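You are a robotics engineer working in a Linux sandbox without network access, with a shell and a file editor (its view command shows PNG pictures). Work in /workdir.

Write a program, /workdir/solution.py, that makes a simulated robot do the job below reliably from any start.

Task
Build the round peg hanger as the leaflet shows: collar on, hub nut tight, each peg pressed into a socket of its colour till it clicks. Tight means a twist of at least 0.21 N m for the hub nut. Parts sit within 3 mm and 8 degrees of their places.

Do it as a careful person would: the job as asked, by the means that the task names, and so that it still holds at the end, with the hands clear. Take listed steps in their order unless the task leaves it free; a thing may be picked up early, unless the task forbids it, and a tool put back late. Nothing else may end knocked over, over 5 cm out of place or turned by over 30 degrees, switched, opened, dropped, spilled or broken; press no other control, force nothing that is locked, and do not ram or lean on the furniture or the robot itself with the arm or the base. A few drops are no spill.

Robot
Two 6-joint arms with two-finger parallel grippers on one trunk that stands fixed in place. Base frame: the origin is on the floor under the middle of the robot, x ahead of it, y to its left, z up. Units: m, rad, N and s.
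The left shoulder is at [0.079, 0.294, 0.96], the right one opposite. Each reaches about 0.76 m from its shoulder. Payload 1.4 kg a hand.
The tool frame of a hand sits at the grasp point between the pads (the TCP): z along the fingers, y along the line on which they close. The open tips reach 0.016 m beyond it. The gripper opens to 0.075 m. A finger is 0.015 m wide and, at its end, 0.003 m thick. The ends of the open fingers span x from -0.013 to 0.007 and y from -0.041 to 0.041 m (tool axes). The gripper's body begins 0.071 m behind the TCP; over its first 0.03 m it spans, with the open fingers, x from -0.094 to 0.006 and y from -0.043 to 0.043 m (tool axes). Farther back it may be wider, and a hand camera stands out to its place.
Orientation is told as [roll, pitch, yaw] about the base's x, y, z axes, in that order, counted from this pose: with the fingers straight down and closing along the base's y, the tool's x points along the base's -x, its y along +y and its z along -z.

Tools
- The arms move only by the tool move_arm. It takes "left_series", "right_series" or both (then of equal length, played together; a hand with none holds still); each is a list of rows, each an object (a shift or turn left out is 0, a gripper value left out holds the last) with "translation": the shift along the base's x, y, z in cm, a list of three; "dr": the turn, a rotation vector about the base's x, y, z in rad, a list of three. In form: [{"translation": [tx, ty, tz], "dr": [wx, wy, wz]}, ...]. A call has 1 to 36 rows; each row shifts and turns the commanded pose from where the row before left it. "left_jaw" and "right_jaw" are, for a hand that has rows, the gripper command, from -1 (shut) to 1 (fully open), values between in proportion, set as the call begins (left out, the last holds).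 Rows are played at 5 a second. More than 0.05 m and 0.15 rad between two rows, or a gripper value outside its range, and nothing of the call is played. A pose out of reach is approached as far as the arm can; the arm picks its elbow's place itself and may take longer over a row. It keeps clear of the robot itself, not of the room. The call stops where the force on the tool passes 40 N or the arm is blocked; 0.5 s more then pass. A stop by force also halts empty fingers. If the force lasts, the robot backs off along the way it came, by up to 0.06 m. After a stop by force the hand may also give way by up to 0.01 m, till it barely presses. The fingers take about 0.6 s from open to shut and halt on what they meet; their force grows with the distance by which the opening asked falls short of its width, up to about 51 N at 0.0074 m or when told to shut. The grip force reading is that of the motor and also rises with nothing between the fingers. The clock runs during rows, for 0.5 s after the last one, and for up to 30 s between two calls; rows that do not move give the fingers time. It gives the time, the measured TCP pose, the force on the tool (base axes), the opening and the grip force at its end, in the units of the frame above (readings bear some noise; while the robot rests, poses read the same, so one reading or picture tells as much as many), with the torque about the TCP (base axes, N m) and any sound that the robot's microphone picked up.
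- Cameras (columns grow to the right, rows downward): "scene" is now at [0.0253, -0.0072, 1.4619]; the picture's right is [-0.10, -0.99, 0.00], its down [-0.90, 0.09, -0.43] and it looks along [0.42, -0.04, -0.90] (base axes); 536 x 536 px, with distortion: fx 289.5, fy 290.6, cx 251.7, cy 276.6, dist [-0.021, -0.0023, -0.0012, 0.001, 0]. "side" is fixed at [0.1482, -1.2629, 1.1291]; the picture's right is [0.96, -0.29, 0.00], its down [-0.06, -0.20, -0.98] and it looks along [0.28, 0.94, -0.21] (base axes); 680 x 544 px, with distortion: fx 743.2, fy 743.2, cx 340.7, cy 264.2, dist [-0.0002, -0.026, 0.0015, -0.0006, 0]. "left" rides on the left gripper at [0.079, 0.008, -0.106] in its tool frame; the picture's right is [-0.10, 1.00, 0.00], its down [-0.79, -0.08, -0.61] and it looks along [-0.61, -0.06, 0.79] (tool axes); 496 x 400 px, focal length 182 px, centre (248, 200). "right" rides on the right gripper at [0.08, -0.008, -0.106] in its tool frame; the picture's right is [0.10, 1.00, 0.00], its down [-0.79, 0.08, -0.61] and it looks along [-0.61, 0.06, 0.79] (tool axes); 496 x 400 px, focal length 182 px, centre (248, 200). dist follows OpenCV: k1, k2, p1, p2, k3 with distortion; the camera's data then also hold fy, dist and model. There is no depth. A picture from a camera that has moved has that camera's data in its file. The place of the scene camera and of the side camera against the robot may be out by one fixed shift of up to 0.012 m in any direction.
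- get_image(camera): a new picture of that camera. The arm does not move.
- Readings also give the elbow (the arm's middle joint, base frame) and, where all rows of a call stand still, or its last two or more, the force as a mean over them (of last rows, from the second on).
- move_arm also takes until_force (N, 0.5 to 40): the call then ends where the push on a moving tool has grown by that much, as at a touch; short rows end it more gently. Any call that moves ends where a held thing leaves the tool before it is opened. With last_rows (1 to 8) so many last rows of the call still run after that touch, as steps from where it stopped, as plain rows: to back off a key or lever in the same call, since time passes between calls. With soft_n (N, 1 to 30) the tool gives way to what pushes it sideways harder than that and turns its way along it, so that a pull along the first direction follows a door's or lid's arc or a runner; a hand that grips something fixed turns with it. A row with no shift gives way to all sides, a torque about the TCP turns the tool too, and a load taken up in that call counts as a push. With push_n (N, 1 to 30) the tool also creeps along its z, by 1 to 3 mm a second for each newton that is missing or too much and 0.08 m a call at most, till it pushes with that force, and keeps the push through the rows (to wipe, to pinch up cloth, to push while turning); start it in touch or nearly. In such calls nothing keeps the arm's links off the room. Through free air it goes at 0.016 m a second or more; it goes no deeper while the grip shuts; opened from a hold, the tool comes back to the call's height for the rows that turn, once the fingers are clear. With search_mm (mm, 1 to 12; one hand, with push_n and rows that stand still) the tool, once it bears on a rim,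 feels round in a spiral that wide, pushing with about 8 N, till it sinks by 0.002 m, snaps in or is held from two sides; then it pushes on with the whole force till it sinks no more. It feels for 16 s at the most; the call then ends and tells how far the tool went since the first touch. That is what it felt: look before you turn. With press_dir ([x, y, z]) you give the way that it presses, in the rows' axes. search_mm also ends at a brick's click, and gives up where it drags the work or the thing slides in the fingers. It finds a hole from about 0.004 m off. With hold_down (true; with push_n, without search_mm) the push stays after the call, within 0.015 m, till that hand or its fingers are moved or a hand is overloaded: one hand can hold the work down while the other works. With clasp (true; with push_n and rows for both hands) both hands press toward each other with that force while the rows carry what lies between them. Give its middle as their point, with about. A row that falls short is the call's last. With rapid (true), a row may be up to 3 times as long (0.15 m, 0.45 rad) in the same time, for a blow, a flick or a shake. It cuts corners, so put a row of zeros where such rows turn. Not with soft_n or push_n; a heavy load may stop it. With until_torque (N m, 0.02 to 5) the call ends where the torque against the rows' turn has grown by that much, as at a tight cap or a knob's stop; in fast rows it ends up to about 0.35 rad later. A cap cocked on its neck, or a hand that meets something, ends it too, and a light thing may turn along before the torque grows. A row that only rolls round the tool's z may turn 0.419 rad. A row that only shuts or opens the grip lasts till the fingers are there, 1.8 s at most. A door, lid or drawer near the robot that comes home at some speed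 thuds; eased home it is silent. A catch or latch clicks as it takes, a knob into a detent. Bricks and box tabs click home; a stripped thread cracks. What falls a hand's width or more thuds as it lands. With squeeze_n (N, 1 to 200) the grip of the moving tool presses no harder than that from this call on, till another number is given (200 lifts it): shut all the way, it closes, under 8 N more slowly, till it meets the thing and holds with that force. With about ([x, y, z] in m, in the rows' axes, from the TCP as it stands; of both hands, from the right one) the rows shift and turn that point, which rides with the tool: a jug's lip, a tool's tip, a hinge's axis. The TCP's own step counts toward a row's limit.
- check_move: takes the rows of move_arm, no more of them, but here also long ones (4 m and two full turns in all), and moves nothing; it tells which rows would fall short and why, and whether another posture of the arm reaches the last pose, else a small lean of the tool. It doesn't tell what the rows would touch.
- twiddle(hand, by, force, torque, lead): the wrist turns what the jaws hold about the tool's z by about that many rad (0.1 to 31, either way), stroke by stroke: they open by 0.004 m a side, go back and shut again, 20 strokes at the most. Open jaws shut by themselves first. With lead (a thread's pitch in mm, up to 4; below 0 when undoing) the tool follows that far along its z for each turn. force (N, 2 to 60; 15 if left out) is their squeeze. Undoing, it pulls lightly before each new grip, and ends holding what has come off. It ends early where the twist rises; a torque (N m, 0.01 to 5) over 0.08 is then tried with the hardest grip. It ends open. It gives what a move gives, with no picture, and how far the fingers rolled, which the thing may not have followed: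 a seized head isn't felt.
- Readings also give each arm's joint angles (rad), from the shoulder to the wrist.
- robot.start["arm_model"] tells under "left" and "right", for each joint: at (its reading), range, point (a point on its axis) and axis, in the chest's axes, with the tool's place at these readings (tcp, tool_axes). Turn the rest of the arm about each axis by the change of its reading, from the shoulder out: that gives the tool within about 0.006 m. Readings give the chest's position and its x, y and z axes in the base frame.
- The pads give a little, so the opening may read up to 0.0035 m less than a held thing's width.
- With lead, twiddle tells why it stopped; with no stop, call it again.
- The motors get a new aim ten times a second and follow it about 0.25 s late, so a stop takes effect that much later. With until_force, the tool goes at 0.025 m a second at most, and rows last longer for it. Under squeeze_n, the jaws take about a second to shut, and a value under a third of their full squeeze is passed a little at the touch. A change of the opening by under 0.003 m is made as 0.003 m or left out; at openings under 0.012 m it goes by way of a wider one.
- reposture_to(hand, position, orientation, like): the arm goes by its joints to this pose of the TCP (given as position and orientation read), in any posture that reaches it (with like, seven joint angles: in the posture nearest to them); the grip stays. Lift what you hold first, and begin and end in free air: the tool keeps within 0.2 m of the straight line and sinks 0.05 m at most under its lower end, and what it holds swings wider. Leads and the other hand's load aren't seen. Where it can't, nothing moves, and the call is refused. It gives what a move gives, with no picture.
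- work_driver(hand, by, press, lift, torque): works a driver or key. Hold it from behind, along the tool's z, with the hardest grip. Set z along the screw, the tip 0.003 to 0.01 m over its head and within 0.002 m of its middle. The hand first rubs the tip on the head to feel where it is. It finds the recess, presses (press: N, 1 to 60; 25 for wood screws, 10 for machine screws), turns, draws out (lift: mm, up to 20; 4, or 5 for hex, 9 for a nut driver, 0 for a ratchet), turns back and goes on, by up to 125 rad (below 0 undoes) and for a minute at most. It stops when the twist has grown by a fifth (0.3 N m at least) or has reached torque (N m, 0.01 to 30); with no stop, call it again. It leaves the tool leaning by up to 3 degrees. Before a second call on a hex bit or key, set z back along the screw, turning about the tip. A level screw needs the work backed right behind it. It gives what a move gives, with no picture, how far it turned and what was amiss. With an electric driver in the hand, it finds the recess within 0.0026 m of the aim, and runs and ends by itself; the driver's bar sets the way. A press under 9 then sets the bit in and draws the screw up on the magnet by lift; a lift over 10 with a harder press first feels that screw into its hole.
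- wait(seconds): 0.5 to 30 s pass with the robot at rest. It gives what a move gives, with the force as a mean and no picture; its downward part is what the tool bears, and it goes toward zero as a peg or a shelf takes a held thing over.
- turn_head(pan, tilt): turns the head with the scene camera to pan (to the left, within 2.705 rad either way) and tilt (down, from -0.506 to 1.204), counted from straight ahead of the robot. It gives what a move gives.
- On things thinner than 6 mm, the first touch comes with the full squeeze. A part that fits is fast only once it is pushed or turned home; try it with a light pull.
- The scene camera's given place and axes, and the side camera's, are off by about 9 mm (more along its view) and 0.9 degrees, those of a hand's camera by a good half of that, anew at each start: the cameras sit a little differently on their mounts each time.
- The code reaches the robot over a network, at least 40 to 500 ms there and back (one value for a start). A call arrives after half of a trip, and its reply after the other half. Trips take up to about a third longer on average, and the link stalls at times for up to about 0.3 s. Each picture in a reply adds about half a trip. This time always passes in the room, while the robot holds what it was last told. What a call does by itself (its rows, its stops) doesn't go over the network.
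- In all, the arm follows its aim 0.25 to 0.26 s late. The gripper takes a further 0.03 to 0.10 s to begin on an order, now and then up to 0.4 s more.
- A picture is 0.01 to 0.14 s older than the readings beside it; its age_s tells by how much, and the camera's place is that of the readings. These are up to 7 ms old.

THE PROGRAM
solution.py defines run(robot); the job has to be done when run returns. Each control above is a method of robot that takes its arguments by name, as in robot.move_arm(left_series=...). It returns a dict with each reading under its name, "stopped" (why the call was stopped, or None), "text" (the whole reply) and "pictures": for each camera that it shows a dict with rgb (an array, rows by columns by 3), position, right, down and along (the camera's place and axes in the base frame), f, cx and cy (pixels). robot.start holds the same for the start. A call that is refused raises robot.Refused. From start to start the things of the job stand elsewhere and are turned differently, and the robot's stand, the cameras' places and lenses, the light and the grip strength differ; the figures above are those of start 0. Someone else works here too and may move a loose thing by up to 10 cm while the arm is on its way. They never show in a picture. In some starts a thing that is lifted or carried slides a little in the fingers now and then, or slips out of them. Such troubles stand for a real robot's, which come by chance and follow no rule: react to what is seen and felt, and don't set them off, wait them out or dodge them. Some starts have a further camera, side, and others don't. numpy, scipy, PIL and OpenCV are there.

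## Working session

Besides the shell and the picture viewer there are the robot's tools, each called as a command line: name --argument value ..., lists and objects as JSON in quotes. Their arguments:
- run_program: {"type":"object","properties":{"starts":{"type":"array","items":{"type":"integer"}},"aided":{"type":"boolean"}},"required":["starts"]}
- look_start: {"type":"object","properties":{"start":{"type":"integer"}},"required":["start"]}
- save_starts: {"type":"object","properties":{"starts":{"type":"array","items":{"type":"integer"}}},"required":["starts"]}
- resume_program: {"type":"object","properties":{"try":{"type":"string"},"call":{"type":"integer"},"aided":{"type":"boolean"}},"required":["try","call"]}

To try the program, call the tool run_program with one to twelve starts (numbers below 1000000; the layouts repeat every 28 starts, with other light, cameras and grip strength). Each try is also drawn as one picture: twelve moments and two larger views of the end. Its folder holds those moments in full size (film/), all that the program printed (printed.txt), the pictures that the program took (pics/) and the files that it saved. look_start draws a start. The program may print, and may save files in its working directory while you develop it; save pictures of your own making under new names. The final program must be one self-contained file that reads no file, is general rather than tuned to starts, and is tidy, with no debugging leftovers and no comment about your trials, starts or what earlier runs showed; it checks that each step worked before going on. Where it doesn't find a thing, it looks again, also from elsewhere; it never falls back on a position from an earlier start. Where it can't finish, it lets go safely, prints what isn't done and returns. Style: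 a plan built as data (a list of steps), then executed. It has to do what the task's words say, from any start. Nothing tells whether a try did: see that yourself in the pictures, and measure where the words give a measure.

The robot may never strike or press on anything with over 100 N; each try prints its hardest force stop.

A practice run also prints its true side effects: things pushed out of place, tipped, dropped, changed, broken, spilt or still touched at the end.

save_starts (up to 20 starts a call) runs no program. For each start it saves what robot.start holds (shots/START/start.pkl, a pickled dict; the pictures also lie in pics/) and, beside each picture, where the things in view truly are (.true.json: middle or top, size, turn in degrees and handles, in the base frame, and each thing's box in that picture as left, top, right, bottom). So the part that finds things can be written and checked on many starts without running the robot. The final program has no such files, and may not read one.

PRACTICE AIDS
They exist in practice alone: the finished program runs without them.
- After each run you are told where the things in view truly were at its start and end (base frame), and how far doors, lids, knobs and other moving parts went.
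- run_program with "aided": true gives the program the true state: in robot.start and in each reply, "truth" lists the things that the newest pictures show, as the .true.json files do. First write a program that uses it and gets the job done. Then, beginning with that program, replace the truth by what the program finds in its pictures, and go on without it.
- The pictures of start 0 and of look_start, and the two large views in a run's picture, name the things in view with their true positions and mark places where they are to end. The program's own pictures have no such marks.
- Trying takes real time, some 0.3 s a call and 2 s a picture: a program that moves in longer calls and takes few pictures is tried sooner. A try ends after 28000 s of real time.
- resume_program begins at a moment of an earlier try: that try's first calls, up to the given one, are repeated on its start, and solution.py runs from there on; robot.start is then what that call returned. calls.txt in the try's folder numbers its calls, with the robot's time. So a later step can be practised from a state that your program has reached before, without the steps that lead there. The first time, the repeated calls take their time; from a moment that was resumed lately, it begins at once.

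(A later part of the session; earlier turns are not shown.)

```bash
cd /workdir && cat n.sh && ./n.sh 022_start161 0 200 | cut -c1-200 | tail -80
```

```text
#!/bin/bash
# n.sh run from to [grep -v pattern]: the notes between two calls
awk -v a=$2 -v b=$3 '$1>=a && $1<=b' /workdir/runs/$1*/notes.txt | grep -v -E "${4:-zzzz}" | sed 's/  */ /g; s/\[ /[/g; s/; the commanded.*//; s/(the readings.*//' | cut -c1-${W:-170}
 0 0 == finding the work
 4 5 bench [342.6 -150.9 751. 0. 0. 1.3] cnyyyrrrybbbrbwwwwww
 6 10 mounts [-4.5 -3. 2.8 -4.4 -3. 2.9] [87.2 92.2]
 7 10 look 0 [313 846] [386 1033] jump [2.9 -0.2 3.2] wheel [0.6 0.1 -1.6]
 10 20 mounts [2.4 -2.1 0.9 2.3 -2.2 1.1] [95. 84.4]
 11 20 look 0 [395 662] [446 938] jump [4.7 8.9 0.2] wheel [0.7 -0.3 3.8]
 11 20 == collar on
 13 26 look 0 [658 86] [710 115] jump [1.1 0.5 -1.8] wheel [0.4 -0.3 0.3]
 13 26 find collar [-112. 168.] fit 0.89 [-112.2 168.3 8. ] axis [0. 0. 100.]
 16 40 look 0 [260 665] [267 848] jump [2.1 -7.7 0.2] wheel [0.8 -0.5 2.9]
 16 40 find collar [-112. 168.] fit 0.80 [-112. 167.3 8. ] axis [0. 0. 100.] two
 16 40 way collar right cost 1.5 [-112. 167.3 0. ] to wheel 0 tilt 15 hold [1.8 0. 17.8]
 18 48 look 0 [643 96] [744 145] jump [-1.7 2.7 -0.7] wheel [0.6 -0.1 4.1]
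 18 48 again fit 0.65 [0. -0.3 0. ]
 20 51 look 0 [861 13] [928 14] jump [0.3 0.1 -0.2] wheel [0.5 -0. 3.9]
 20 51 again fit 0.76 [0.3 0.8 0. ]
 22 53 nudge [0.9 -0.2 -2.5] -> [1.1 0.7 -0.3]
 24 55 look 0 [746 0] [827 0] jump [1.3 -0.2 0.4] wheel [0.5 -0. 3.9]
 24 55 again fit 0.76 [0.5 1. 0. ]
 24 55 grip width 28.2 [1. 0.2 1. 3.3 7.5 -6.2]
 27 64 look 0 [195 870] [196 1013] jump [0.1 1.9 -2.1] wheel [0.2 -0.1 -1.2]
 29 66 look 0 [192 986] [193 1229] jump [0.7 -1.3 0.3] wheel [0.1 -0. -1.2]
 29 66 in hand 0.61 0.62 [3.9 -4.1 -85. ]
 31 68 look 0 [189 1010] [193 1266] jump [0.3 0.2 -0.2] wheel [0.1 -0. -1.3]
 31 68 off [2. 1.4 3.8] lean [-0.1 -0.1]
 33 70 look 0 [189 1019] [192 1267] jump [0.4 -0.2 0. ] wheel [0.1 -0. -0.8]
 33 70 off [-0.5 -0.4 -5.5] lean [0.9 0.6]
 34 74 press 3.0 [0.2, 0.2, 1.0]
 35 74 look 0 [188 1054] [189 1254] jump [0.3 0.4 -0.1] wheel [0.1 -0. -1.5]
 35 74 off [0.3 0.4 -31.6] lean [0.1 0.3]
 35 74 pressed [0.3 0.4 -0.1]
 39 82 look 0 [791 562] [852 774] jump [-3. 1.3 -0.3] wheel [0.1 0. 0. ]
 39 82 seat collar 0 high -0.8 fit 0.63
 39 82 == hub nut on
 41 86 head [417 179] [536 364] wheel [0.8 -0.6 -1.7]
 43 93 look 0 [434 430] [473 525] jump [1.4 3.7 -1.5] wheel [0.6 0.4 -3.4]
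 43 93 find nut [-148. -204.] fit 0.61 [-157.6 -199.4 14. ] axis [-98.9 -14.9 0. ]
 46 106 look 0 [528 8] [692 8] jump [-0.2 -3.1 -2.2] wheel [0.3 -0.5 -2.2]
 46 106 find nut [-148. -204.] fit 0.70 [-158.3 -202.5 2. ] axis [-84.3 7.5 53.2] two
 46 106 way nut right cost 9.8 [-151.6 -203.1 -2.3] to bench None tilt 80 hold [6.9 0. 12.2]
 48 115 look 0 [333 268] [414 355] jump [1.1 -1. 0.6] wheel [0.2 -0.6 0.1]
 48 115 again fit 0.41 [3.8 -0.3 0. ]
 50 118 look 0 [55 346] [205 444] jump [2.6 -0.2 0.3] wheel [1.1 -1.1 2.3]
 50 118 look 1 [55 355] [204 450] jump [2.6 -0.2 0.4] wheel [1.1 -1. 1.8]
 50 118 look 2 [55 355] [204 450] jump [2.6 -0.2 0.4] wheel [1.1 -1. 1.8]
 50 118 again fit 0.20 [0. -0.8 0. ]
 50 118 TROUBLE the nut part is no longer where it was
 53 130 reply move_arm {'stopped in row 29 (right hand)': "the arm was blocked (arm near the robot's body)
 53 130 TROUBLE stopped in row 29 (right hand): the arm was blocked (arm near the robot's body)
 59 145 look 0 [412 0] [549 0] jump [-2.9 0.9 -1.5] wheel [1.1 -1.1 2.3]
 59 145 find nut [-156. -204.] fit 0.74 [-157.5 -203.2 5.3] axis [-89. 2.5 45.5]
 61 156 reply move_arm {'right hand out of reach, approached as far as the arm can': "row 9 (row 9: the arm would meet the robot's body; short by 0.011 m and 0.0 rad)"}
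 61 156 TROUBLE right hand out of reach, approached as far as the arm can
 67 171 look 0 [400 0] [533 0] jump [0.4 -0.6 -0.1] wheel [1.1 -1.1 2.3]
 67 171 find nut [-156. -204.] fit 0.85 [-158.4 -203.9 5.3] axis [-77.6 12. 61.9]
 69 176 look 0 [511 4] [669 4] jump [-1.9 0.8 -0.6] wheel [0.9 -1.1 -0.3]
 69 176 find nut [-156. -204.] fit 0.82 [-158.9 -205. 7. ] axis [-75.5 9.5 64.9] two
 69 176 way nut right cost 11.5 [-152.9 -205.7 1.8] to bench None tilt 70 hold [6.6 0. 13.4]
 71 186 look 0 [225 251] [292 329] jump [1.2 -0.3 0.9] wheel [0.4 -0.4 0.8]
 71 186 again fit 0.26 [5.3 -1. 0. ]
 71 186 TROUBLE the nut part is no longer where it was
 75 195 look 0 [431 0] [554 0] jump [0. -0.1 -1.8] wheel [0.4 -0.4 0.8]
 75 195 find nut [-152. -200.] fit 0.83 [-159. -204.3 10.1] axis [-75.1 0. 66. ]
 77 200 look 0 [510 0] [670 0] jump [-1.7 1. -1.2] wheel [0.4 -0.4 0.8]
 77 200 find nut [-152. -200.] fit 0.82 [-158.7 -204.1 4.5] axis [-74.4 10. 66. ] two
 77 200 way nut right cost 14.6 [-152.7 -204.9 -0.8] to bench None tilt 70 hold [6.6 0. 13.4]
 79 210 look 0 [316 318] [361 429] jump [1.5 -1.2 1. ] wheel [0.2 -0.7 -0.1]
 79 210 again fit 0.27 [1.5 1.5 0. ]
 79 210 TROUBLE the nut part is no longer where it was
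 83 219 look 0 [427 0] [548 0] jump [-0.3 0.2 -0.7] wheel [0.2 -0.7 -0.1]
 83 219 find nut [-152. -200.] fit 0.84 [-159.2 -205.5 10.1] axis [-75.8 14.8 63.6]
 85 224 look 0 [519 0] [666 0] jump [-1.6 0.8 -1.3] wheel [0.2 -0.7 -0.1]
 85 224 find nut [-152. -200.] fit 0.81 [-159.1 -204.4 4.6] axis [-75.7 17.2 63. ] two
 85 224 way nut right cost 18.1 [-153. -205.8 -0.5] to bench None tilt 80 hold [6.9 0. 12.2]
 87 234 look 0 [164 362] [216 459] jump [1.7 -0.7 0.8] wheel [0.2 -0.1 1. ]
 87 234 again fit 0.79 [0.5 0.5 0. ]
 88 235 reply move_arm {'right hand out of reach, approached as far as the arm can': "row 2 (row 2: the arm would meet the robot's body; short by 0.011 m and 0.0 rad)"}
 88 235 TROUBLE right hand out of reach, approached as far as the arm can
 88 235 == letting go
```

```bash
cd /workdir
./n.sh 022_start165 0 330 "look 0|nudge" | cut -c1-170 | head -120
```

```text
 0 0 == finding the work
 4 5 bench [389. -158.7 736. 0. 0. -10.3] cnyyyrrrybbbrbwwwwww
 6 9 mounts [5.4 0. -7.4 5.7 0.1 -8.1] [87.2 91.9]
 10 19 mounts [3.8 0.5 -9.7 3.7 0.4 -9.8] [86.4 79. ]
 11 19 == collar on
 13 24 find collar [-112. 168.] fit 0.76 [-111.8 168.3 8. ] axis [0. 0. 100.]
 16 36 find collar [-112. 168.] fit 0.84 [-112.3 167.7 8. ] axis [0. 0. 100.] two
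 16 36 way collar right cost 1.4 [-112.3 167.7 0. ] to wheel 0 tilt 10 hold [1.2 0. 17.9]
 18 46 again fit 0.76 [0. -0.5 0. ]
 20 48 again fit 0.87 [0.5 0.8 0. ]
 24 52 again fit 0.90 [-1.5 -1.3 0. ]
 24 52 grip width 27.9 [2.2 0. -0.7 -5.7 -2.3 1.8]
 29 60 in hand 0.69 0.72 [-1.9 2.6 45. ]
 31 62 off [2.6 -0.2 3.6] lean [-0. -0.1]
 33 63 off [2.6 -0.2 3.4] lean [-0.2 -0.2]
 35 64 off [2.1 0.2 2.8] lean [-0.4 -0.4]
 37 67 off [0.3 -0.4 -6.3] lean [0.5 -0.1]
 38 71 press 3.0 [6.1, 0.9, 1.5]
 39 71 off [-0.5 0.1 -31.7] lean [0.1 -0. ]
 39 71 pressed [-0.5 0.1 -0.2]
 43 77 seat collar 0 high -0.8 fit 0.52
 43 77 == hub nut on
 45 82 head [572 233] [713 451] wheel [0.2 -0.3 -0.9]
 47 87 find nut [-160. -176.] fit 0.87 [-162.4 -178.7 3. ] axis [0. 0. 100.]
 49 96 find nut [-160. -176.] fit 0.86 [-162.8 -177.4 3. ] axis [0. 0. 100.] two
 49 96 way nut right cost 0.7 [-162.8 -177.4 -5. ] to wheel 1 tilt 15 hold [1.8 0. 17.8]
 51 105 again fit 0.85 [-1.3 -0.3 0. ]
 53 107 again fit 0.88 [2.3 -1. 0. ]
 57 111 again fit 0.84 [-0.3 0.3 0. ]
 57 111 grip width 27.5 [2.4 0.4 -4.5 -26. 28.2 -17.2]
 62 120 in hand 0.85 0.88 [0.5 -1. -215. ]
 64 122 off [2.1 0.9 7.6] lean [0.1 0. ]
 66 123 off [2.1 1. 7.6] lean [-0. 0.3]
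 68 125 off [2.1 1. 7.6] lean [-0. 0.3]
 70 126 off [2.2 1.1 7.6] lean [0.1 0.5]
 72 128 off [2.2 1. 7.6] lean [0.2 1.2]
 74 130 off [2.1 0.8 7.6] lean [-0.4 0.3]
 76 131 off [2.3 0.6 7.6] lean [0.3 -0.9]
 78 133 off [2.3 0.6 7.6] lean [0.7 -1.1]
 80 134 off [2.3 0.6 7.6] lean [0.3 -1.1]
 82 135 off [2.3 0.6 7.6] lean [0.4 -1.1]
 84 138 off [2.4 0.5 7.6] lean [0.9 -0.9]
 86 139 off [2.3 0.5 7.6] lean [0. 0.4]
 88 140 off [2.3 0.4 7.6] lean [0. 0.4]
 90 142 off [2.3 0.4 7.6] lean [-0. 0.5]
 92 143 off [2.3 0.4 7.6] lean [-0.3 0.9]
 94 145 off [2.3 0.4 7.6] lean [-0.5 1.4]
 96 146 off [2.2 0.4 7.6] lean [-0.7 1.7]
 98 148 off [2.2 0.3 7.5] lean [-0.6 3. ]
 98 148 wiggle
100 153 off [1.8 0.1 7.6] lean [-0.7 -0.1]
100 153 wiggle
102 158 off [1.4 1. 7.6] lean [-0.3 -0.1]
104 160 in hand 0.83 0.87 [-5.7 6.3 -230. ]
106 162 off [0.1 1.3 7.5] lean [0.4 -0.3]
108 163 off [0.2 1.2 7.6] lean [0.5 -0.1]
110 164 off [0.3 1.1 7.6] lean [0.5 -0.1]
112 166 off [1.1 0.6 7.5] lean [0.3 0.1]
114 167 off [1.2 0.5 7.5] lean [0.3 0.1]
116 168 off [1.2 0.5 7.5] lean [0.3 0.2]
118 171 off [1.3 0.2 7.5] lean [0.4 0.9]
118 171 wiggle
120 176 off [1.5 -1.3 7.5] lean [-0.7 -0.1]
120 176 wiggle
122 181 off [2. -3.3 7.4] lean [-0.7 0.6]
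124 182 in hand 0.86 0.88 [-6.8 6.7 -445. ]
126 184 off [-1.3 0.5 7.7] lean [0.1 0.5]
128 185 off [-1.3 0.3 7.7] lean [0.2 -0. ]
130 186 off [-1.1 0.2 7.6] lean [0.6 -0.7]
132 188 off [-1.1 0.1 7.6] lean [0.7 -1. ]
134 189 off [-0.7 -0.1 7.6] lean [0.9 -1.1]
136 190 off [-0.6 -0.2 7.6] lean [1.1 -1.3]
138 193 off [-0.5 -0.4 7.6] lean [1.3 -1.1]
138 193 wiggle
140 198 off [0.5 -2.1 7.7] lean [-0.1 0.2]
140 198 wiggle
142 203 off [1. -0.8 7.7] lean [-0.7 0.5]
144 204 in hand 0.80 0.88 [-2.8 2.2 -205. ]
146 206 off [2.8 0.1 7.3] lean [-0.3 0.2]
148 207 off [2.7 0.1 7.3] lean [-0.3 0.6]
150 209 off [2.8 0.2 7.2] lean [0.2 1.2]
152 210 off [2.7 0.2 7.2] lean [-0.9 1.6]
154 211 off [2.8 0.2 7.3] lean [-0.5 1.5]
156 213 off [2.9 0.2 7.2] lean [-0.1 1.3]
158 215 off [2.9 0.2 7.2] lean [0.5 2. ]
160 216 off [2.8 0. 7.2] lean [-0.3 0.9]
162 218 off [2.8 -0.1 7.3] lean [-0.2 0.7]
164 219 off [2.8 -0.3 7.3] lean [0.1 0.1]
166 220 off [2.9 -0.4 7.3] lean [0.1 0.1]
168 222 off [2.8 -0.4 7.3] lean [0.1 0. ]
170 223 off [2.8 -0.6 7.3] lean [0.1 -0. ]
172 225 off [2.8 -1.2 7.2] lean [0.4 0.3]
174 227 off [2.6 -1.6 7.2] lean [-0.2 0. ]
176 228 off [2.6 -1.6 7.2] lean [-0.2 0. ]
178 229 off [2.6 -1.6 7.2] lean [-0.2 0. ]
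180 231 off [2.6 -1.6 7.2] lean [-0.2 0. ]
182 232 off [2.6 -1.6 7.2] lean [-0.2 0. ]
184 233 off [2.5 -1.6 7.2] lean [-0.2 0. ]
186 236 off [2.4 -2.2 7.1] lean [-0.2 0.3]
186 236 wiggle
188 241 off [-1.9 -6.7 -1.1] lean [0.4 0.3]
188 241 wiggle
190 246 off [-1.7 -6.7 -1.2] lean [0.4 1.3]
192 247 in hand 0.87 0.89 [-0.9 0.6 -55. ]
194 249 off [-2.9 -8.1 5.4] lean [0.5 1.9]
196 251 off [-2.9 -7.8 5.6] lean [0.3 1.3]
198 252 off [-2.4 -6.4 6.5] lean [-0. 0.4]
200 253 off [-2.3 -6.2 6.6] lean [-0. 0.]
202 255 off [-2.3 -6.1 6.7] lean [0. -0.4]
204 256 off [-2.3 -6. 6.7] lean [0. -0.9]
206 258 off [-2.5 -9. -1.1] lean [0.5 -0. ]
206 258 wiggle
208 263 off [-2.6 -9. -1. ] lean [0.4 1.6]
208 263 wiggle
210 268 off [-2.5 -9. -1. ] lean [0.3 1.5]
212 270 in hand 0.78 0.88 [-1. -0. -215.]
214 272 off [4.9 4.6 4. ] lean [-1. -0.8]
216 273 off [4.9 4.7 3.8] lean [-0.9 -0.4]
218 274 off [5. 4.7 3.8] lean [-0.9 0.2]
220 276 off [4.9 4.8 3.8] lean [-0.8 0.3]
```

```bash
cd /workdir && cat src/2_shapes.py src/4_work.py
```

```text
# ---------------------------------------------------------------- the kit and the hand, as convex solids

def disc(radius, z0, z1, x=0.0, y=0.0, sides=16):
    rim = np.tile(circle(sides), 2)
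    return np.column_stack([x + radius * np.cos(rim), y + radius * np.sin(rim), np.repeat([z0, z1], sides)])


def box(x0, x1, y0, y1, z0, z1):
    return grid([x0, x1], [y0, y1], [z0, z1])


# Both the bench's frame and the wheel's lie on the mat, in the middle of their thing.
MAT_X, MAT_Y, TABLE_Z, RACK_Z = 0.149, 0.379, -0.008, 0.012
HUB_Z, SOCKET_Z, STUD_Z, THREAD_PITCH = 0.012, 0.0155, 0.0435, 0.00125
RING_HEIGHT, STEM, THREAD_START = 0.016, 0.010, 0.035
SNUG_Z = HUB_Z + RING_HEIGHT
RACK_ROWS = (-0.075, 0.005, 0.085)
RACK_HOLES = shift(grid(RACK_ROWS, [-0.332, -0.277, -0.222, 0.222, 0.277, 0.332], [RACK_Z]))
COLOURS = ('white', 'red', 'yellow', 'blue')
SOCKETS = ([(COLOURS[1 + i % 3], shift(apply(rz(a), [0.128, 0, SOCKET_Z]))) for i, a in enumerate(circle(12))]
           + [('white', shift(apply(rz(a + np.pi / 6), [0.068, 0, SOCKET_Z]))) for a in circle(6)])
# Every place on the wheel, with the kind of part that belongs there.
SEATS = [('collar', up(HUB_Z)), ('nut', up(THREAD_START))] + SOCKETS

BENCH = ([('wood', box(-MAT_X - 0.025, MAT_X + 0.03, -MAT_Y - 0.05, MAT_Y + 0.03, TABLE_Z, TABLE_Z)),
          ('mat', box(-MAT_X, MAT_X, -MAT_Y, MAT_Y, 0, 0))]
         + [('wood', box(x - 0.0118, x + 0.0118, s * 0.2003, s * 0.3537, 0, RACK_Z)) for s in (1, -1) for x in RACK_ROWS])
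RIM_PIECE = np.vstack([apply(rz(a), grid([0.1246, 0.132], [0], [0, 0.0102])) for a in circle(36)[:2]])
WHEEL = ([('teal', apply(rz(a), RIM_PIECE)) for a in circle(36)]
         + [('teal', apply(rz(a + np.pi / 6), box(0, 0.128, -0.0031, 0.0031, 0, 0.010))) for a in circle(6)]
         + [('teal', disc(0.0177, 0, HUB_Z, sides=24))]
         + [('teal', disc(0.0089, 0, 0.0145, *T[:2, 3])) for _, T in SOCKETS]
         + [(colour, disc(0.0092, 0.0148, SOCKET_Z, *T[:2, 3])) for colour, T in SOCKETS]
         + [('hole', disc(0.0032, SOCKET_Z, SOCKET_Z, *T[:2, 3], sides=10)) for _, T in SOCKETS])
STUD = [[('teal', disc(0.004, HUB_Z, 0.026, sides=12))], [('steel', disc(0.004, SNUG_Z, STUD_Z, sides=12))]]

# For keeping clear, things are filled with balls of this radius.
BALL = 0.007
BENCH_BALLS = np.vstack([grid([x - 0.005, x + 0.005], s * np.arange(0.206, 0.35, 0.006), [RACK_Z - BALL])
                         for s in (1, -1) for x in RACK_ROWS])
WHEEL_BALLS = np.vstack([apply(rz(circle(120)), [0.128, 0, 0.004]), grid([0], [0], np.arange(0.005, STUD_Z - 0.004, 0.004))]
                        + [apply(rz(a + np.pi / 6), grid(np.arange(0.006, 0.128, 0.006), [0], [0.003])) for a in circle(6)]
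                        + [disc(0.003, SOCKET_Z - BALL, 0, *T[:2, 3], sides=4) for _, T in SOCKETS])


class Peg:
    """A peg about the seat of its flange. Its stem points down z and its legs spread along y."""
    opening, widths, clicks = 0.036, (0.008, 0.026), True
    pads = np.array([[-0.003, 0, 0], [0.003, 0, 0.012]])
    tip = np.array([0, 0, -STEM])
    spins = rz(circle(2))
    easy_tilt = np.radians(18)
    core, surround = 0.004, 0.05
    faces = [0, np.pi / 2]
    # Turns in which it may be found, and in which it may be laid down.
    found_in = np.array([rz(a) @ ry(np.pi / 2) @ rz(face) for face in faces for a in circle(36)])
    laid_in = found_in[:36:3]

    def __init__(self, colour):
        size = 1.25 if colour == 'white' else 1.0
        legs = [[(s * 0.0066, 0.033), (s * 0.0098, 0.0045), (s * 0.008, 0.0045), (0, 0.036)] for s in (1, -1)]
        head = [(s * y, z) for s in (1, -1) for y, z in ((0.0036, 0.060), (0.0066, 0.0445), (0.0066, 0.033))]
        slabs = [size * np.array([[x, y, z] for x in (-0.0058, 0.0058) for y, z in side]) for side in legs + [head]]
        pieces = [disc(0.0028, -STEM, 0, sides=10), disc(0.0062, 0, 0.002, sides=12), disc(0.002, 0, 0.035 * size, sides=6)]
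        self.material, self.body = colour, [(colour, points) for points in pieces + slabs]
        self.top, self.grip_z, self.middle = 0.060 * size, 0.048 * size, np.array([0, 0, 0.027 * size])
        self.balls = np.vstack([grid([0], [0], np.linspace(-0.004, self.top - 0.005, 14)),
                                grid([0], [-0.004 * size, 0.004 * size], np.linspace(0.006, 0.02, 3))])

    def solids(self, eye, sunk):
        return self.body[1:] if sunk else self.body

    def entry(self, place):
        """How far above its place the part begins to go in."""
        return STEM

    def favour(self, T):
        """How much likelier than others a loose pose is, on the scale of a picture's fit."""
        return -0.1 * abs(T[2, 2])


class Ring:
    """The collar or the nut, about the middle of its underside."""
    opening, widths, clicks = 0.042, (0.022, 0.033), False
    pads = np.array([[0, 0, 0.007], [0, 0, 0.010]])
    tip = np.zeros(3)
    easy_tilt = np.radians(15)
    core, surround = 0.009, 0.022
    top, grip_z, middle = RING_HEIGHT, 0.011, np.array([0, 0, RING_HEIGHT / 2])
    faces = [0]
    laid_in = np.array([np.eye(4)] + [rz(a) @ ry(np.pi / 2) for a in circle(12)])

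    def __init__(self, material, radius, boss):
        self.material, self.boss = material, boss
        self.spins = rz(circle(24))
        tilts = (0.45, 0.85, np.pi / 2) + (2.6,) * (boss > 0)
        self.found_in = np.array([np.eye(4)] + [rz(a) @ ry(tilt) for a in circle(12) for tilt in tilts] + [DOWN] * (boss > 0))
        if not boss:
            self.spins = np.vstack([self.spins, self.spins @ up(RING_HEIGHT) @ DOWN])
        self.drums = [(0.009, 0, boss)] * (boss > 0) + [(radius, boss, RING_HEIGHT)]
        self.balls = disc(radius - BALL, BALL, RING_HEIGHT - BALL, sides=8)

    def solids(self, eye, sunk):
        solids = []
        for radius, z0, z1 in self.drums[::1 if eye[2] > self.boss else -1]:
            solids.append((self.material, disc(radius, z0, z1, sides=24)))
            solids += [('face', disc(radius, z, z, sides=24)) for z, shows in ((z0, eye[2] < z0), (z1, eye[2] > z1)) if shows]
        ends = [z for z, shows in ((0, eye[2] < 0), (RING_HEIGHT, eye[2] > RING_HEIGHT)) if shows and not sunk]
        return solids + [('hole', disc(0.0043, z, z, sides=12)) for z in ends]

    def entry(self, place):
        return STUD_Z - place[2, 3]

    def favour(self, T):
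        return 0.07 * (T[2, 2] > 0.9999) - 0.04 * (self.boss > 0 and T[2, 2] < -0.3)


SHAPES = {'collar': Ring('black', 0.015, 0), 'nut': Ring('orange', 0.014, 0.005), **{colour: Peg(colour) for colour in COLOURS}}

# Sections of a finger: z, front x, back x, thickness.
FINGER = np.array([[15.5, 5.5, 3.5, 0.2], [12, 7, -3.7, 1.4], [2, 7, -12.8, 3.4], [-12, 7, -22.2, 5.6],
                   [-26, 7, -30.1, 11.1], [-40, 7, -41, 17.1], [-54, 7, -55, 22.8]]) / 1000
HAND_BODY = [('unknown', box(-0.094, 0.009, -0.08, 0.08, -0.1, -0.050))]
CAMERA = np.array([0.079, 0, -0.106])
FULL_OPENING = 0.075
# The robot's own base: the far top corner of its plate, and the columns that bear the arms.
PLATE_CORNER, COLUMN_RADIUS, COLUMN_Z = np.array([0.166, 0.434, 0.861]), 0.07, 1.1
PLATE = [('unknown', box(-0.1, PLATE_CORNER[0], -PLATE_CORNER[1], PLATE_CORNER[1], 0.794, PLATE_CORNER[2]))]


def finger_sections(width):
    """Triangles across each finger, from the tip back."""
    return np.array([[[[x, s * (width / 2 + y), z] for x, y in ((front, thick), (front, -0.001), (back, -0.001))]
                      for z, front, back, thick in FINGER] for s in (1, -1)])


def finger_solids(width):
    return [('hand', np.vstack(cuts[i:i + 2])) for cuts in finger_sections(width) for i in range(len(cuts) - 1)]


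def hand_points(width):
    """Points on the outside of the fingers, the gripper's body and the camera."""
    cuts = finger_sections(width)
    cuts = np.concatenate([cuts, (cuts[:, 1:] + cuts[:, :-1]) / 2], 1)
    fingers = np.concatenate([cuts, (cuts[:, :, :1] + cuts[:, :, 2:]) / 2], 2).reshape(-1, 3)
    body = np.vstack([grid([-0.094, -0.05, -0.008], spread(0.045, 0.015), [-0.056]), disc(0.043, -0.1, -0.16, -0.054, sides=8)])
    boom = grid([0.025, 0.04, 0.055], [0], [-0.1])
    camera = CAMERA + grid([-0.016, 0.016], [-0.02, 0.02], [-0.02, 0.013])
    return np.vstack([fingers, body, boom, camera])


# ---------------------------------------------------------------- what is where

FREE, FLAT = [0.03] * 3 + [0.1] * 3, np.array([1, 1, 1e-3, 1e-3, 1e-3, 1])
WIDE_REACHES, CLOSE_REACHES = (8, 6, 4, 2.5, 2, 2), (4, 3, 2, 2)
SEARCH = grid(spread(0.19, 0.004), spread(0.52, 0.004), [0.005]).reshape(len(spread(0.19, 0.004)), -1, 3)
Guess = namedtuple('Guess', 'fit pose')
fit_of = attrgetter('fit')


def floor_at(P):
    """The height of the mat or the table under points of the bench."""
    return np.where((np.abs(P[..., 0]) < MAT_X + 0.002) & (np.abs(P[..., 1]) < MAT_Y + 0.002), 0, TABLE_Z)


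def at_rest(shape, turned, spot):
    """The pose of a part that is let down with its middle over a spot of the bench."""
    T = shift([*spot[:2], 0]) @ turned @ shift(-shape.middle)
    P = apply(T, np.vstack([points for _, points in shape.solids(np.zeros(3), False)]))
    return up((floor_at(P) - P[:, 2]).max()) @ T


class Part:
    """A part, what it is on (the bench, the wheel, an arm, or None while that isn't known) and its pose there.

    It is sunk while it is in a hole or on the stud, has a seat once that is its own, and is done once it is home there.
    It was pushed if the hand felt it go home, and its misses count how often it would not go in.
    """

    def __init__(self, kind, on=None, pose=None):
        self.kind, self.shape, self.pushed, self.done, self.misses = kind, SHAPES[kind], False, False, 0
        self.put(on, pose, sunk=on is not None)

    def put(self, on, pose=None, sunk=False, seat=None):
        self.on, self.pose, self.sunk, self.seat = on, copy.copy(pose), sunk, seat

    def tip(self):
        """The end that goes in first, in the frame of what it is on."""
        return apply(self.pose, self.shape.tip)

    def play(self):
        """How far its pose may be out."""
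        if isinstance(self.shape, Ring):
            return [1e-6, 1e-6, 0.002, 1e-6, 1e-6, 1e-6] if self.sunk else [0.003] * 3 + [0.05, 0.05, 1e-6]
        return [0.001, 0.001, 0.002, 0.03, 0.03, 0.1] if self.sunk else [0.002] * 3 + [0.04] * 3


class Sight:
    """A picture and the poses fitted to it: the bench in the camera's frame, the wheel on the bench, and some parts."""

    def __init__(self, work, view, bench, parts=(), arm=None):
        self.work, self.view, self.parts, self.arm = work, view, list(parts), arm
        self.poses = [bench, work.wheel] + [part.pose for part in parts]
        self.found = self.sought = np.zeros(len(self.poses))

    def scene(self, poses):
        wheel = poses[0] @ poses[1]
        holders = {'bench': (poses[0], [0]), 'wheel': (wheel, [0, 1])}
        if self.arm:
            holders[self.arm] = (self.arm.mount, [])
        frames = [poses[0], wheel] + [holders[part.on][0] @ pose for part, pose in zip(self.parts, poses[2:])]
        standing, held = [((solids, wheel, [0, 1]), solids[0][1][-1, 2]) for solids in STUD], []
        for part in self.work.parts:
            if part.on in holders:
                T, blocks = holders[part.on]
                if part in self.parts:
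                    block = 2 + self.parts.index(part)
                    T, blocks = frames[block], blocks + [block]
                else:
                    T, blocks = T @ part.pose, [] if part.kind == 'white' or part.on == 'wheel' else blocks
                thing = (part.shape.solids(inv(T)[:3, 3], part.sunk), T, blocks)
                (held if part.on is self.arm else standing).append((thing, part.pose[2, 3] + part.shape.top))
        eye, to_bench = inv(poses[0])[:3, 3], inv(poses[0])
        standing.sort(key=lambda entry: 0.05 * entry[1] - norm((to_bench @ entry[0][1])[:2, 3] - eye[:2]))
        things = [(BENCH, poses[0], [0]), (WHEEL, wheel, [0, 1])] + [thing for thing, _ in standing + held]
        if self.arm:
            things += [(finger_solids(self.arm.width), self.arm.mount, []), (HAND_BODY, self.arm.mount, [])]
        return things + [(PLATE, inv(self.view.told), [])], frames

    def tool(self):
        """Where the picture puts the tool, in the base frame."""
        return self.work.bench @ inv(self.poses[0]) @ self.arm.mount

    def paint(self):
        return Painting(self.view, self.scene(self.poses)[0])

    def balance(self):
        self.view.balance(self.paint().materials() == CODE['mat'])

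    def fit(self, reaches, wheel=0.002):
        sigmas = [FREE, FLAT * [wheel, wheel, wheel, 1e-3, 1e-3, 10 * wheel]] + [part.play() for part in self.parts]
        self.poses, self.found, self.sought = fit_poses(self.view, self.scene, self.poses, sigmas, reaches)

    def support(self, *blocks):
        """The share of their edges that the picture bears out."""
        return self.found[list(blocks)].sum() / (self.sought[list(blocks)].sum() + 3)

    def sound(self, both, each):
        """Whether the picture bears out the bench and the wheel, as far as it shows them."""
        return bool(self.support(0, 1) > both) and all(self.support(b) > each or self.sought[b] < 80 for b in (0, 1))

    def match(self, block, frame, stages):
        return match_colours(self.view, self.scene(self.poses)[0], block, self.poses[0] @ up(0.005), frame, stages)

    def seek_camera(self):
        """Turns the camera till the model's colours lie on the picture's."""
        step = 3 / self.view.f
        stages = [grid([0], [0], [0], spread(0.15, step), spread(0.15, step), spread(0.1, 0.05)),
                  grid([0], [0], [0], spread(step, step / 2), spread(step, step / 2), spread(0.024, 0.012))]
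        self.poses[0] = self.match(0, np.eye(4), stages) @ self.poses[0]

    def seek_wheel(self, distance):
        """Shifts and turns the wheel till its colours lie on the picture's."""
        stages = [planar(distance, 0.006, [0]), planar(0.004, 0.002, spread(np.pi / 2, 0.03))]
        self.poses[1] = self.poses[1] @ self.match(1, self.poses[0] @ self.poses[1], stages)

    def alone(self, shape, T, sunk=False):
        """The picture around one part at T (camera frame), and the things to paint there."""
        return (self.view.window(apply(T, shape.middle), shape.surround + 0.035),
                [(shape.solids(inv(T)[:3, 3], sunk), T, [0]), (finger_solids(self.arm.width), self.arm.mount, [])])

    def slid(self, shape, frame, pose, shifts, sunk=False):
        """A part's pose in a frame (camera frame) after the one of the shifts that fits the picture best."""
        fits = match_shape(*self.alone(shape, frame @ pose, sunk), frame, shifts)
        return Guess(fits.max(), shift(shifts[fits.argmax()]) @ pose)

    def follow(self, part):
        """The pose of a loose part that may have shifted a little on the bench."""
        near = self.slid(part.shape, self.poses[0], part.pose, lattice(0.008, 0.008, 0, 0.001))
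        return self.slid(part.shape, self.poses[0], near.pose, lattice(0.001, 0.001, 0, 0.00025))

    def in_hand(self, part):
        """How well a held part fits the picture as it was taken, and the best fit if it has slid between the fingers."""
        def best(pose, angles, reach, step):
            return max((self.slid(part.shape, self.arm.mount, ry(a) @ pose, lattice(reach, 0.0005, reach, step)) for a in angles), key=fit_of)
        same = best(part.pose, spread(0.015, 0.015), 0.001, 0.0005)
        slid = best(best(part.pose, spread(0.9, 0.05), 0.012, 0.001).pose, spread(0.045, 0.015), 0.003, 0.0005)
        note('in hand %.2f %.2f' % (same.fit, slid.fit), untwist(slid.pose @ inv(part.pose))[[0, 2, 4]] * 1000)  # DEV
        return same, slid

    def on_seat(self, part, heights):
        """The pose of a part on the wheel at the one of the heights that fits best."""
        wheel, shifts = self.poses[0] @ self.poses[1], lattice(0.0004, 0.0004, 0.001, 0.0004)
        return max((self.slid(part.shape, wheel, up(z - part.pose[2, 3]) @ part.pose, shifts, True) for z in heights), key=fit_of)

    def bare_tops(self):
        """The pixels where the model has the bare mat, the bare table, and nothing at all."""
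        painting = Painting(self.view, self.scene(self.poses)[0][:-1])
        return painting.materials() == CODE['mat'], painting.solid[::2, ::2] == 1, painting.solid[::2, ::2] == 0

    def contrast(self, shape):
        """For each place of the search grid, how much more it has a part's colour than all around it."""
        red, yellow, bright = np.moveaxis(self.view.look, -1, 0)
        toward = {'black': -bright, 'white': bright, 'orange': np.maximum(red, 0), 'red': np.maximum(red, 0),
                  'yellow': np.maximum(yellow, 0), 'blue': np.maximum(-yellow, 0)}[shape.material].astype(np.float32)
        mat, table, _ = tops = self.bare_tops()
        for top, sampled in ((mat, mat), (~mat, table)):
            toward[top] -= np.median(toward[sampled]) if sampled.any() else 0
        if shape.material in ('black', 'white'):
            toward = np.minimum(toward, toward * ramp(np.hypot(red, yellow), 0.09, 0.05))
        bare = cv2.erode(sum(tops).astype(np.float32), np.ones((3, 3)))
        P = apply(self.poses[0], SEARCH.reshape(-1, 3))
        across = np.cross(P, [0, 1, 0])
        axes = np.stack([across, np.cross(P, across)], 1)
        axes /= norm(axes, axis=2, keepdims=True)

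        def around(radius, count):
            points = P[:, None] + radius * apply(rz(circle(count)), [1, 0, 0])[:, :2] @ axes
            uv = np.where(points[..., 2:] > NEAR, self.view.pixels(points), -9)
            return sample(toward, uv), sample(bare, uv) > 0.5
        (inner, bare_inner), (outer, bare_outer) = around(shape.core, 8), around(shape.surround, 12)
        inside = (inner * bare_inner).sum(1) / np.maximum(bare_inner.sum(1), 1)
        outside = np.sort(np.where(bare_outer, outer, -9), 1)[:, -3:].mean(1)
        score = np.where((bare_inner.sum(1) > 2) & (bare_outer.sum(1) > 4), inside - outside, 0) * np.sqrt(bare_inner.mean(1))
        return cv2.GaussianBlur(score.reshape(SEARCH.shape[:2]), (0, 0), 0.7)

    def roundness(self):
        """For each place of the search grid, how well the picture shows the collar's top there: a rim around a dark, grey bore."""
        bare = cv2.erode(sum(self.bare_tops()).astype(np.float32), np.ones((3, 3)))
        P = apply(self.poses[0], cv2.resize(SEARCH, None, fx=4, fy=4) * [1, 1, 0] + [0, 0, RING_HEIGHT])
        uv = np.where(P[..., 2:] > NEAR, self.view.pixels(P), -9)
        bright = cv2.GaussianBlur(np.sqrt(self.view.rgb.mean(2)), (0, 0), 0.5)
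        slope, way = (cv2.Sobel(image, -1, 1, 0) + 1j * cv2.Sobel(image, -1, 0, 1) for image in (bright, sample(bright, uv)))
        power = np.abs(slope) ** 2
        edge = sample(bare * power / (power + 6 * np.median(power) + 1e-6), uv)
        offsets = np.add.outer(1j * spread(18, 1), spread(18, 1))

        def along_circle(weight, radius, order):
            band = np.exp(-0.5 * ((np.abs(offsets) - radius) / 0.6) ** 2)
            return np.maximum(0, sum(cv2.filter2D(weight * wave(order * np.angle(way)), -1, band * wave(order * np.angle(offsets)))
                                     for wave in (np.cos, np.sin))) / band.sum()
        grey = sample(ramp(norm(self.view.look[..., :2], axis=2), 0.12, 0.07), uv)
        score = np.sqrt(along_circle(edge, 15, 2) * along_circle(edge * grey, 4.3, 1))
        return cv2.dilate(score, np.ones((4, 4)))[2::4, 2::4]


def make_out(sights, shape, spot):
    """The pose near a spot of the bench at which a loose part fits the pictures best, and how well (0 to 1)."""
    eyes = np.array([inv(sight.poses[0])[:3, 3] for sight in sights])
    first, last = eyes[[0, -1]] - spot
    one_sided = first @ last > 0.8 * norm(first) * norm(last)

    def crossed(turned):
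        apart = [sight.slid(shape, sight.poses[0], at_rest(shape, turned, spot), lattice(0.02, 0.02, 0, 0.0012)) for sight in sights]
        middles = np.array([apply(guess.pose, shape.middle) for guess in apart])
        rays = (middles - eyes) / norm(middles - eyes, axis=1, keepdims=True)
        across = np.eye(3) - rays[:, :, None] * rays[:, None] + np.diag([0, 0, 1 if one_sided else 0.01])
        middle = np.linalg.solve(across.sum(0), np.einsum('kij,kj->i', across, middles))
        return Guess(np.mean([guess.fit for guess in apart]), shift(middle) @ turned @ shift(-shape.middle))

    def slid(T, reach, step, rests):
        shifts = lattice(reach, reach, 0 if rests else reach, step)
        fits = np.mean([match_shape(*sight.alone(shape, sight.poses[0] @ T), sight.poses[0], shifts) for sight in sights], 0)
        return Guess(fits.max(), shift(shifts[fits.argmax()]) @ T)

    def refined(guess):
        T, flat = guess.pose, abs(guess.pose[2, 2]) > 0.9999
        if flat:
            T = slid(at_rest(shape, shift(-T[:3, 3]) @ T, apply(T, shape.middle)), 0.006, 0.001, True).pose
        for angle in () if flat else (0.15, 0.1, 0.05, 0.025):
            turns = shift(shape.middle) @ twist(angle * np.vstack([np.eye(6)[3:], -np.eye(6)[3:], np.zeros(6)])) @ shift(-shape.middle)
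            T = max((slid(T @ R, 0.002, 0.0007, one_sided) for R in turns), key=fit_of).pose
        fit, T = slid(T, 0.001, 0.00025, flat or one_sided)
        tint = max(match_tint(*sight.alone(shape, sight.poses[0] @ T), shape.material) for sight in sights)
        return Guess((fit + shape.favour(T)) * tint, T)
    guesses = sorted(map(crossed, shape.found_in), key=lambda guess: guess.fit + shape.favour(guess.pose))
    return max(map(refined, guesses[-6:]), key=fit_of)


def likely_spots(sights, kind):
    """Places on the bench where a part of this kind may lie, the likeliest first."""
    score = np.zeros(SEARCH.shape[:2])
    for sight in sights:
        score += sight.contrast(SHAPES[kind])
        if kind == 'collar':
            score += 0.5 * np.maximum(sight.roundness() - 0.35, 0)
    peaks = (score == cv2.dilate(score, np.ones((15, 15)))) & (score > 0.015)
    likely_spots.scores = np.sort(score[peaks])[::-1]  # DEV
    return SEARCH[peaks][np.argsort(-score[peaks])]


class Work:
    """The bench (mat and racks) in the base frame, the wheel on it, and the parts."""

    def __init__(self):
        self.bench, self.wheel = shift([0.45, 0, 0.75]), np.eye(4)
        self.parts = [Part('collar'), Part('nut')]

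    def frame(self, on):
        return self.bench if on == 'bench' else self.bench @ self.wheel if on == 'wheel' else on.tool()

    def where(self, part):
        return self.frame(part.on) @ part.pose

    def find_bench(self, view):
        """Finds the wheel and the mat in a picture of the head's camera."""
        sight = Sight(self, view, inv(view.told) @ self.bench)
        sight.poses[0] = sight.poses[0] @ sight.match(1, sight.poses[0], [planar(0.3, 0.008, [0]), planar(0.008, 0.002, [0])])
        sight.poses[0] = sight.poses[0] @ sight.match(0, sight.poses[0], [planar(0, 1, spread(0.8, 0.02))])
        sight.balance()
        sight.seek_wheel(0.012)
        sight.fit((5, 4, 3, 2, 2, 2), wheel=0.01)
        sight.balance()
        return sight

    def read_racks(self, sight):
        """Lists the pegs in the racks by their colours; there is one for each socket."""
        eye = inv(sight.poses[0])[:3, 3]
        order = np.argsort(-norm(RACK_HOLES[:, :2, 3] - eye[:2], axis=1))
        painting = Painting(sight.view, [(SHAPES['red'].body[3:], sight.poses[0] @ RACK_HOLES[i], [i]) for i in order])
        looks = [sight.view.look[painting.moved_by(i)] for i in range(len(RACK_HOLES))]
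        shares = [[0 if colour == 'white' else likeness(look, colour).sum() / (len(look) + 5) for colour, _ in SOCKETS] for look in looks]
        self.parts += [Part(SOCKETS[j][0], 'bench', RACK_HOLES[i]) for i, j in zip(*linear_sum_assignment(shares, maximize=True))]
```

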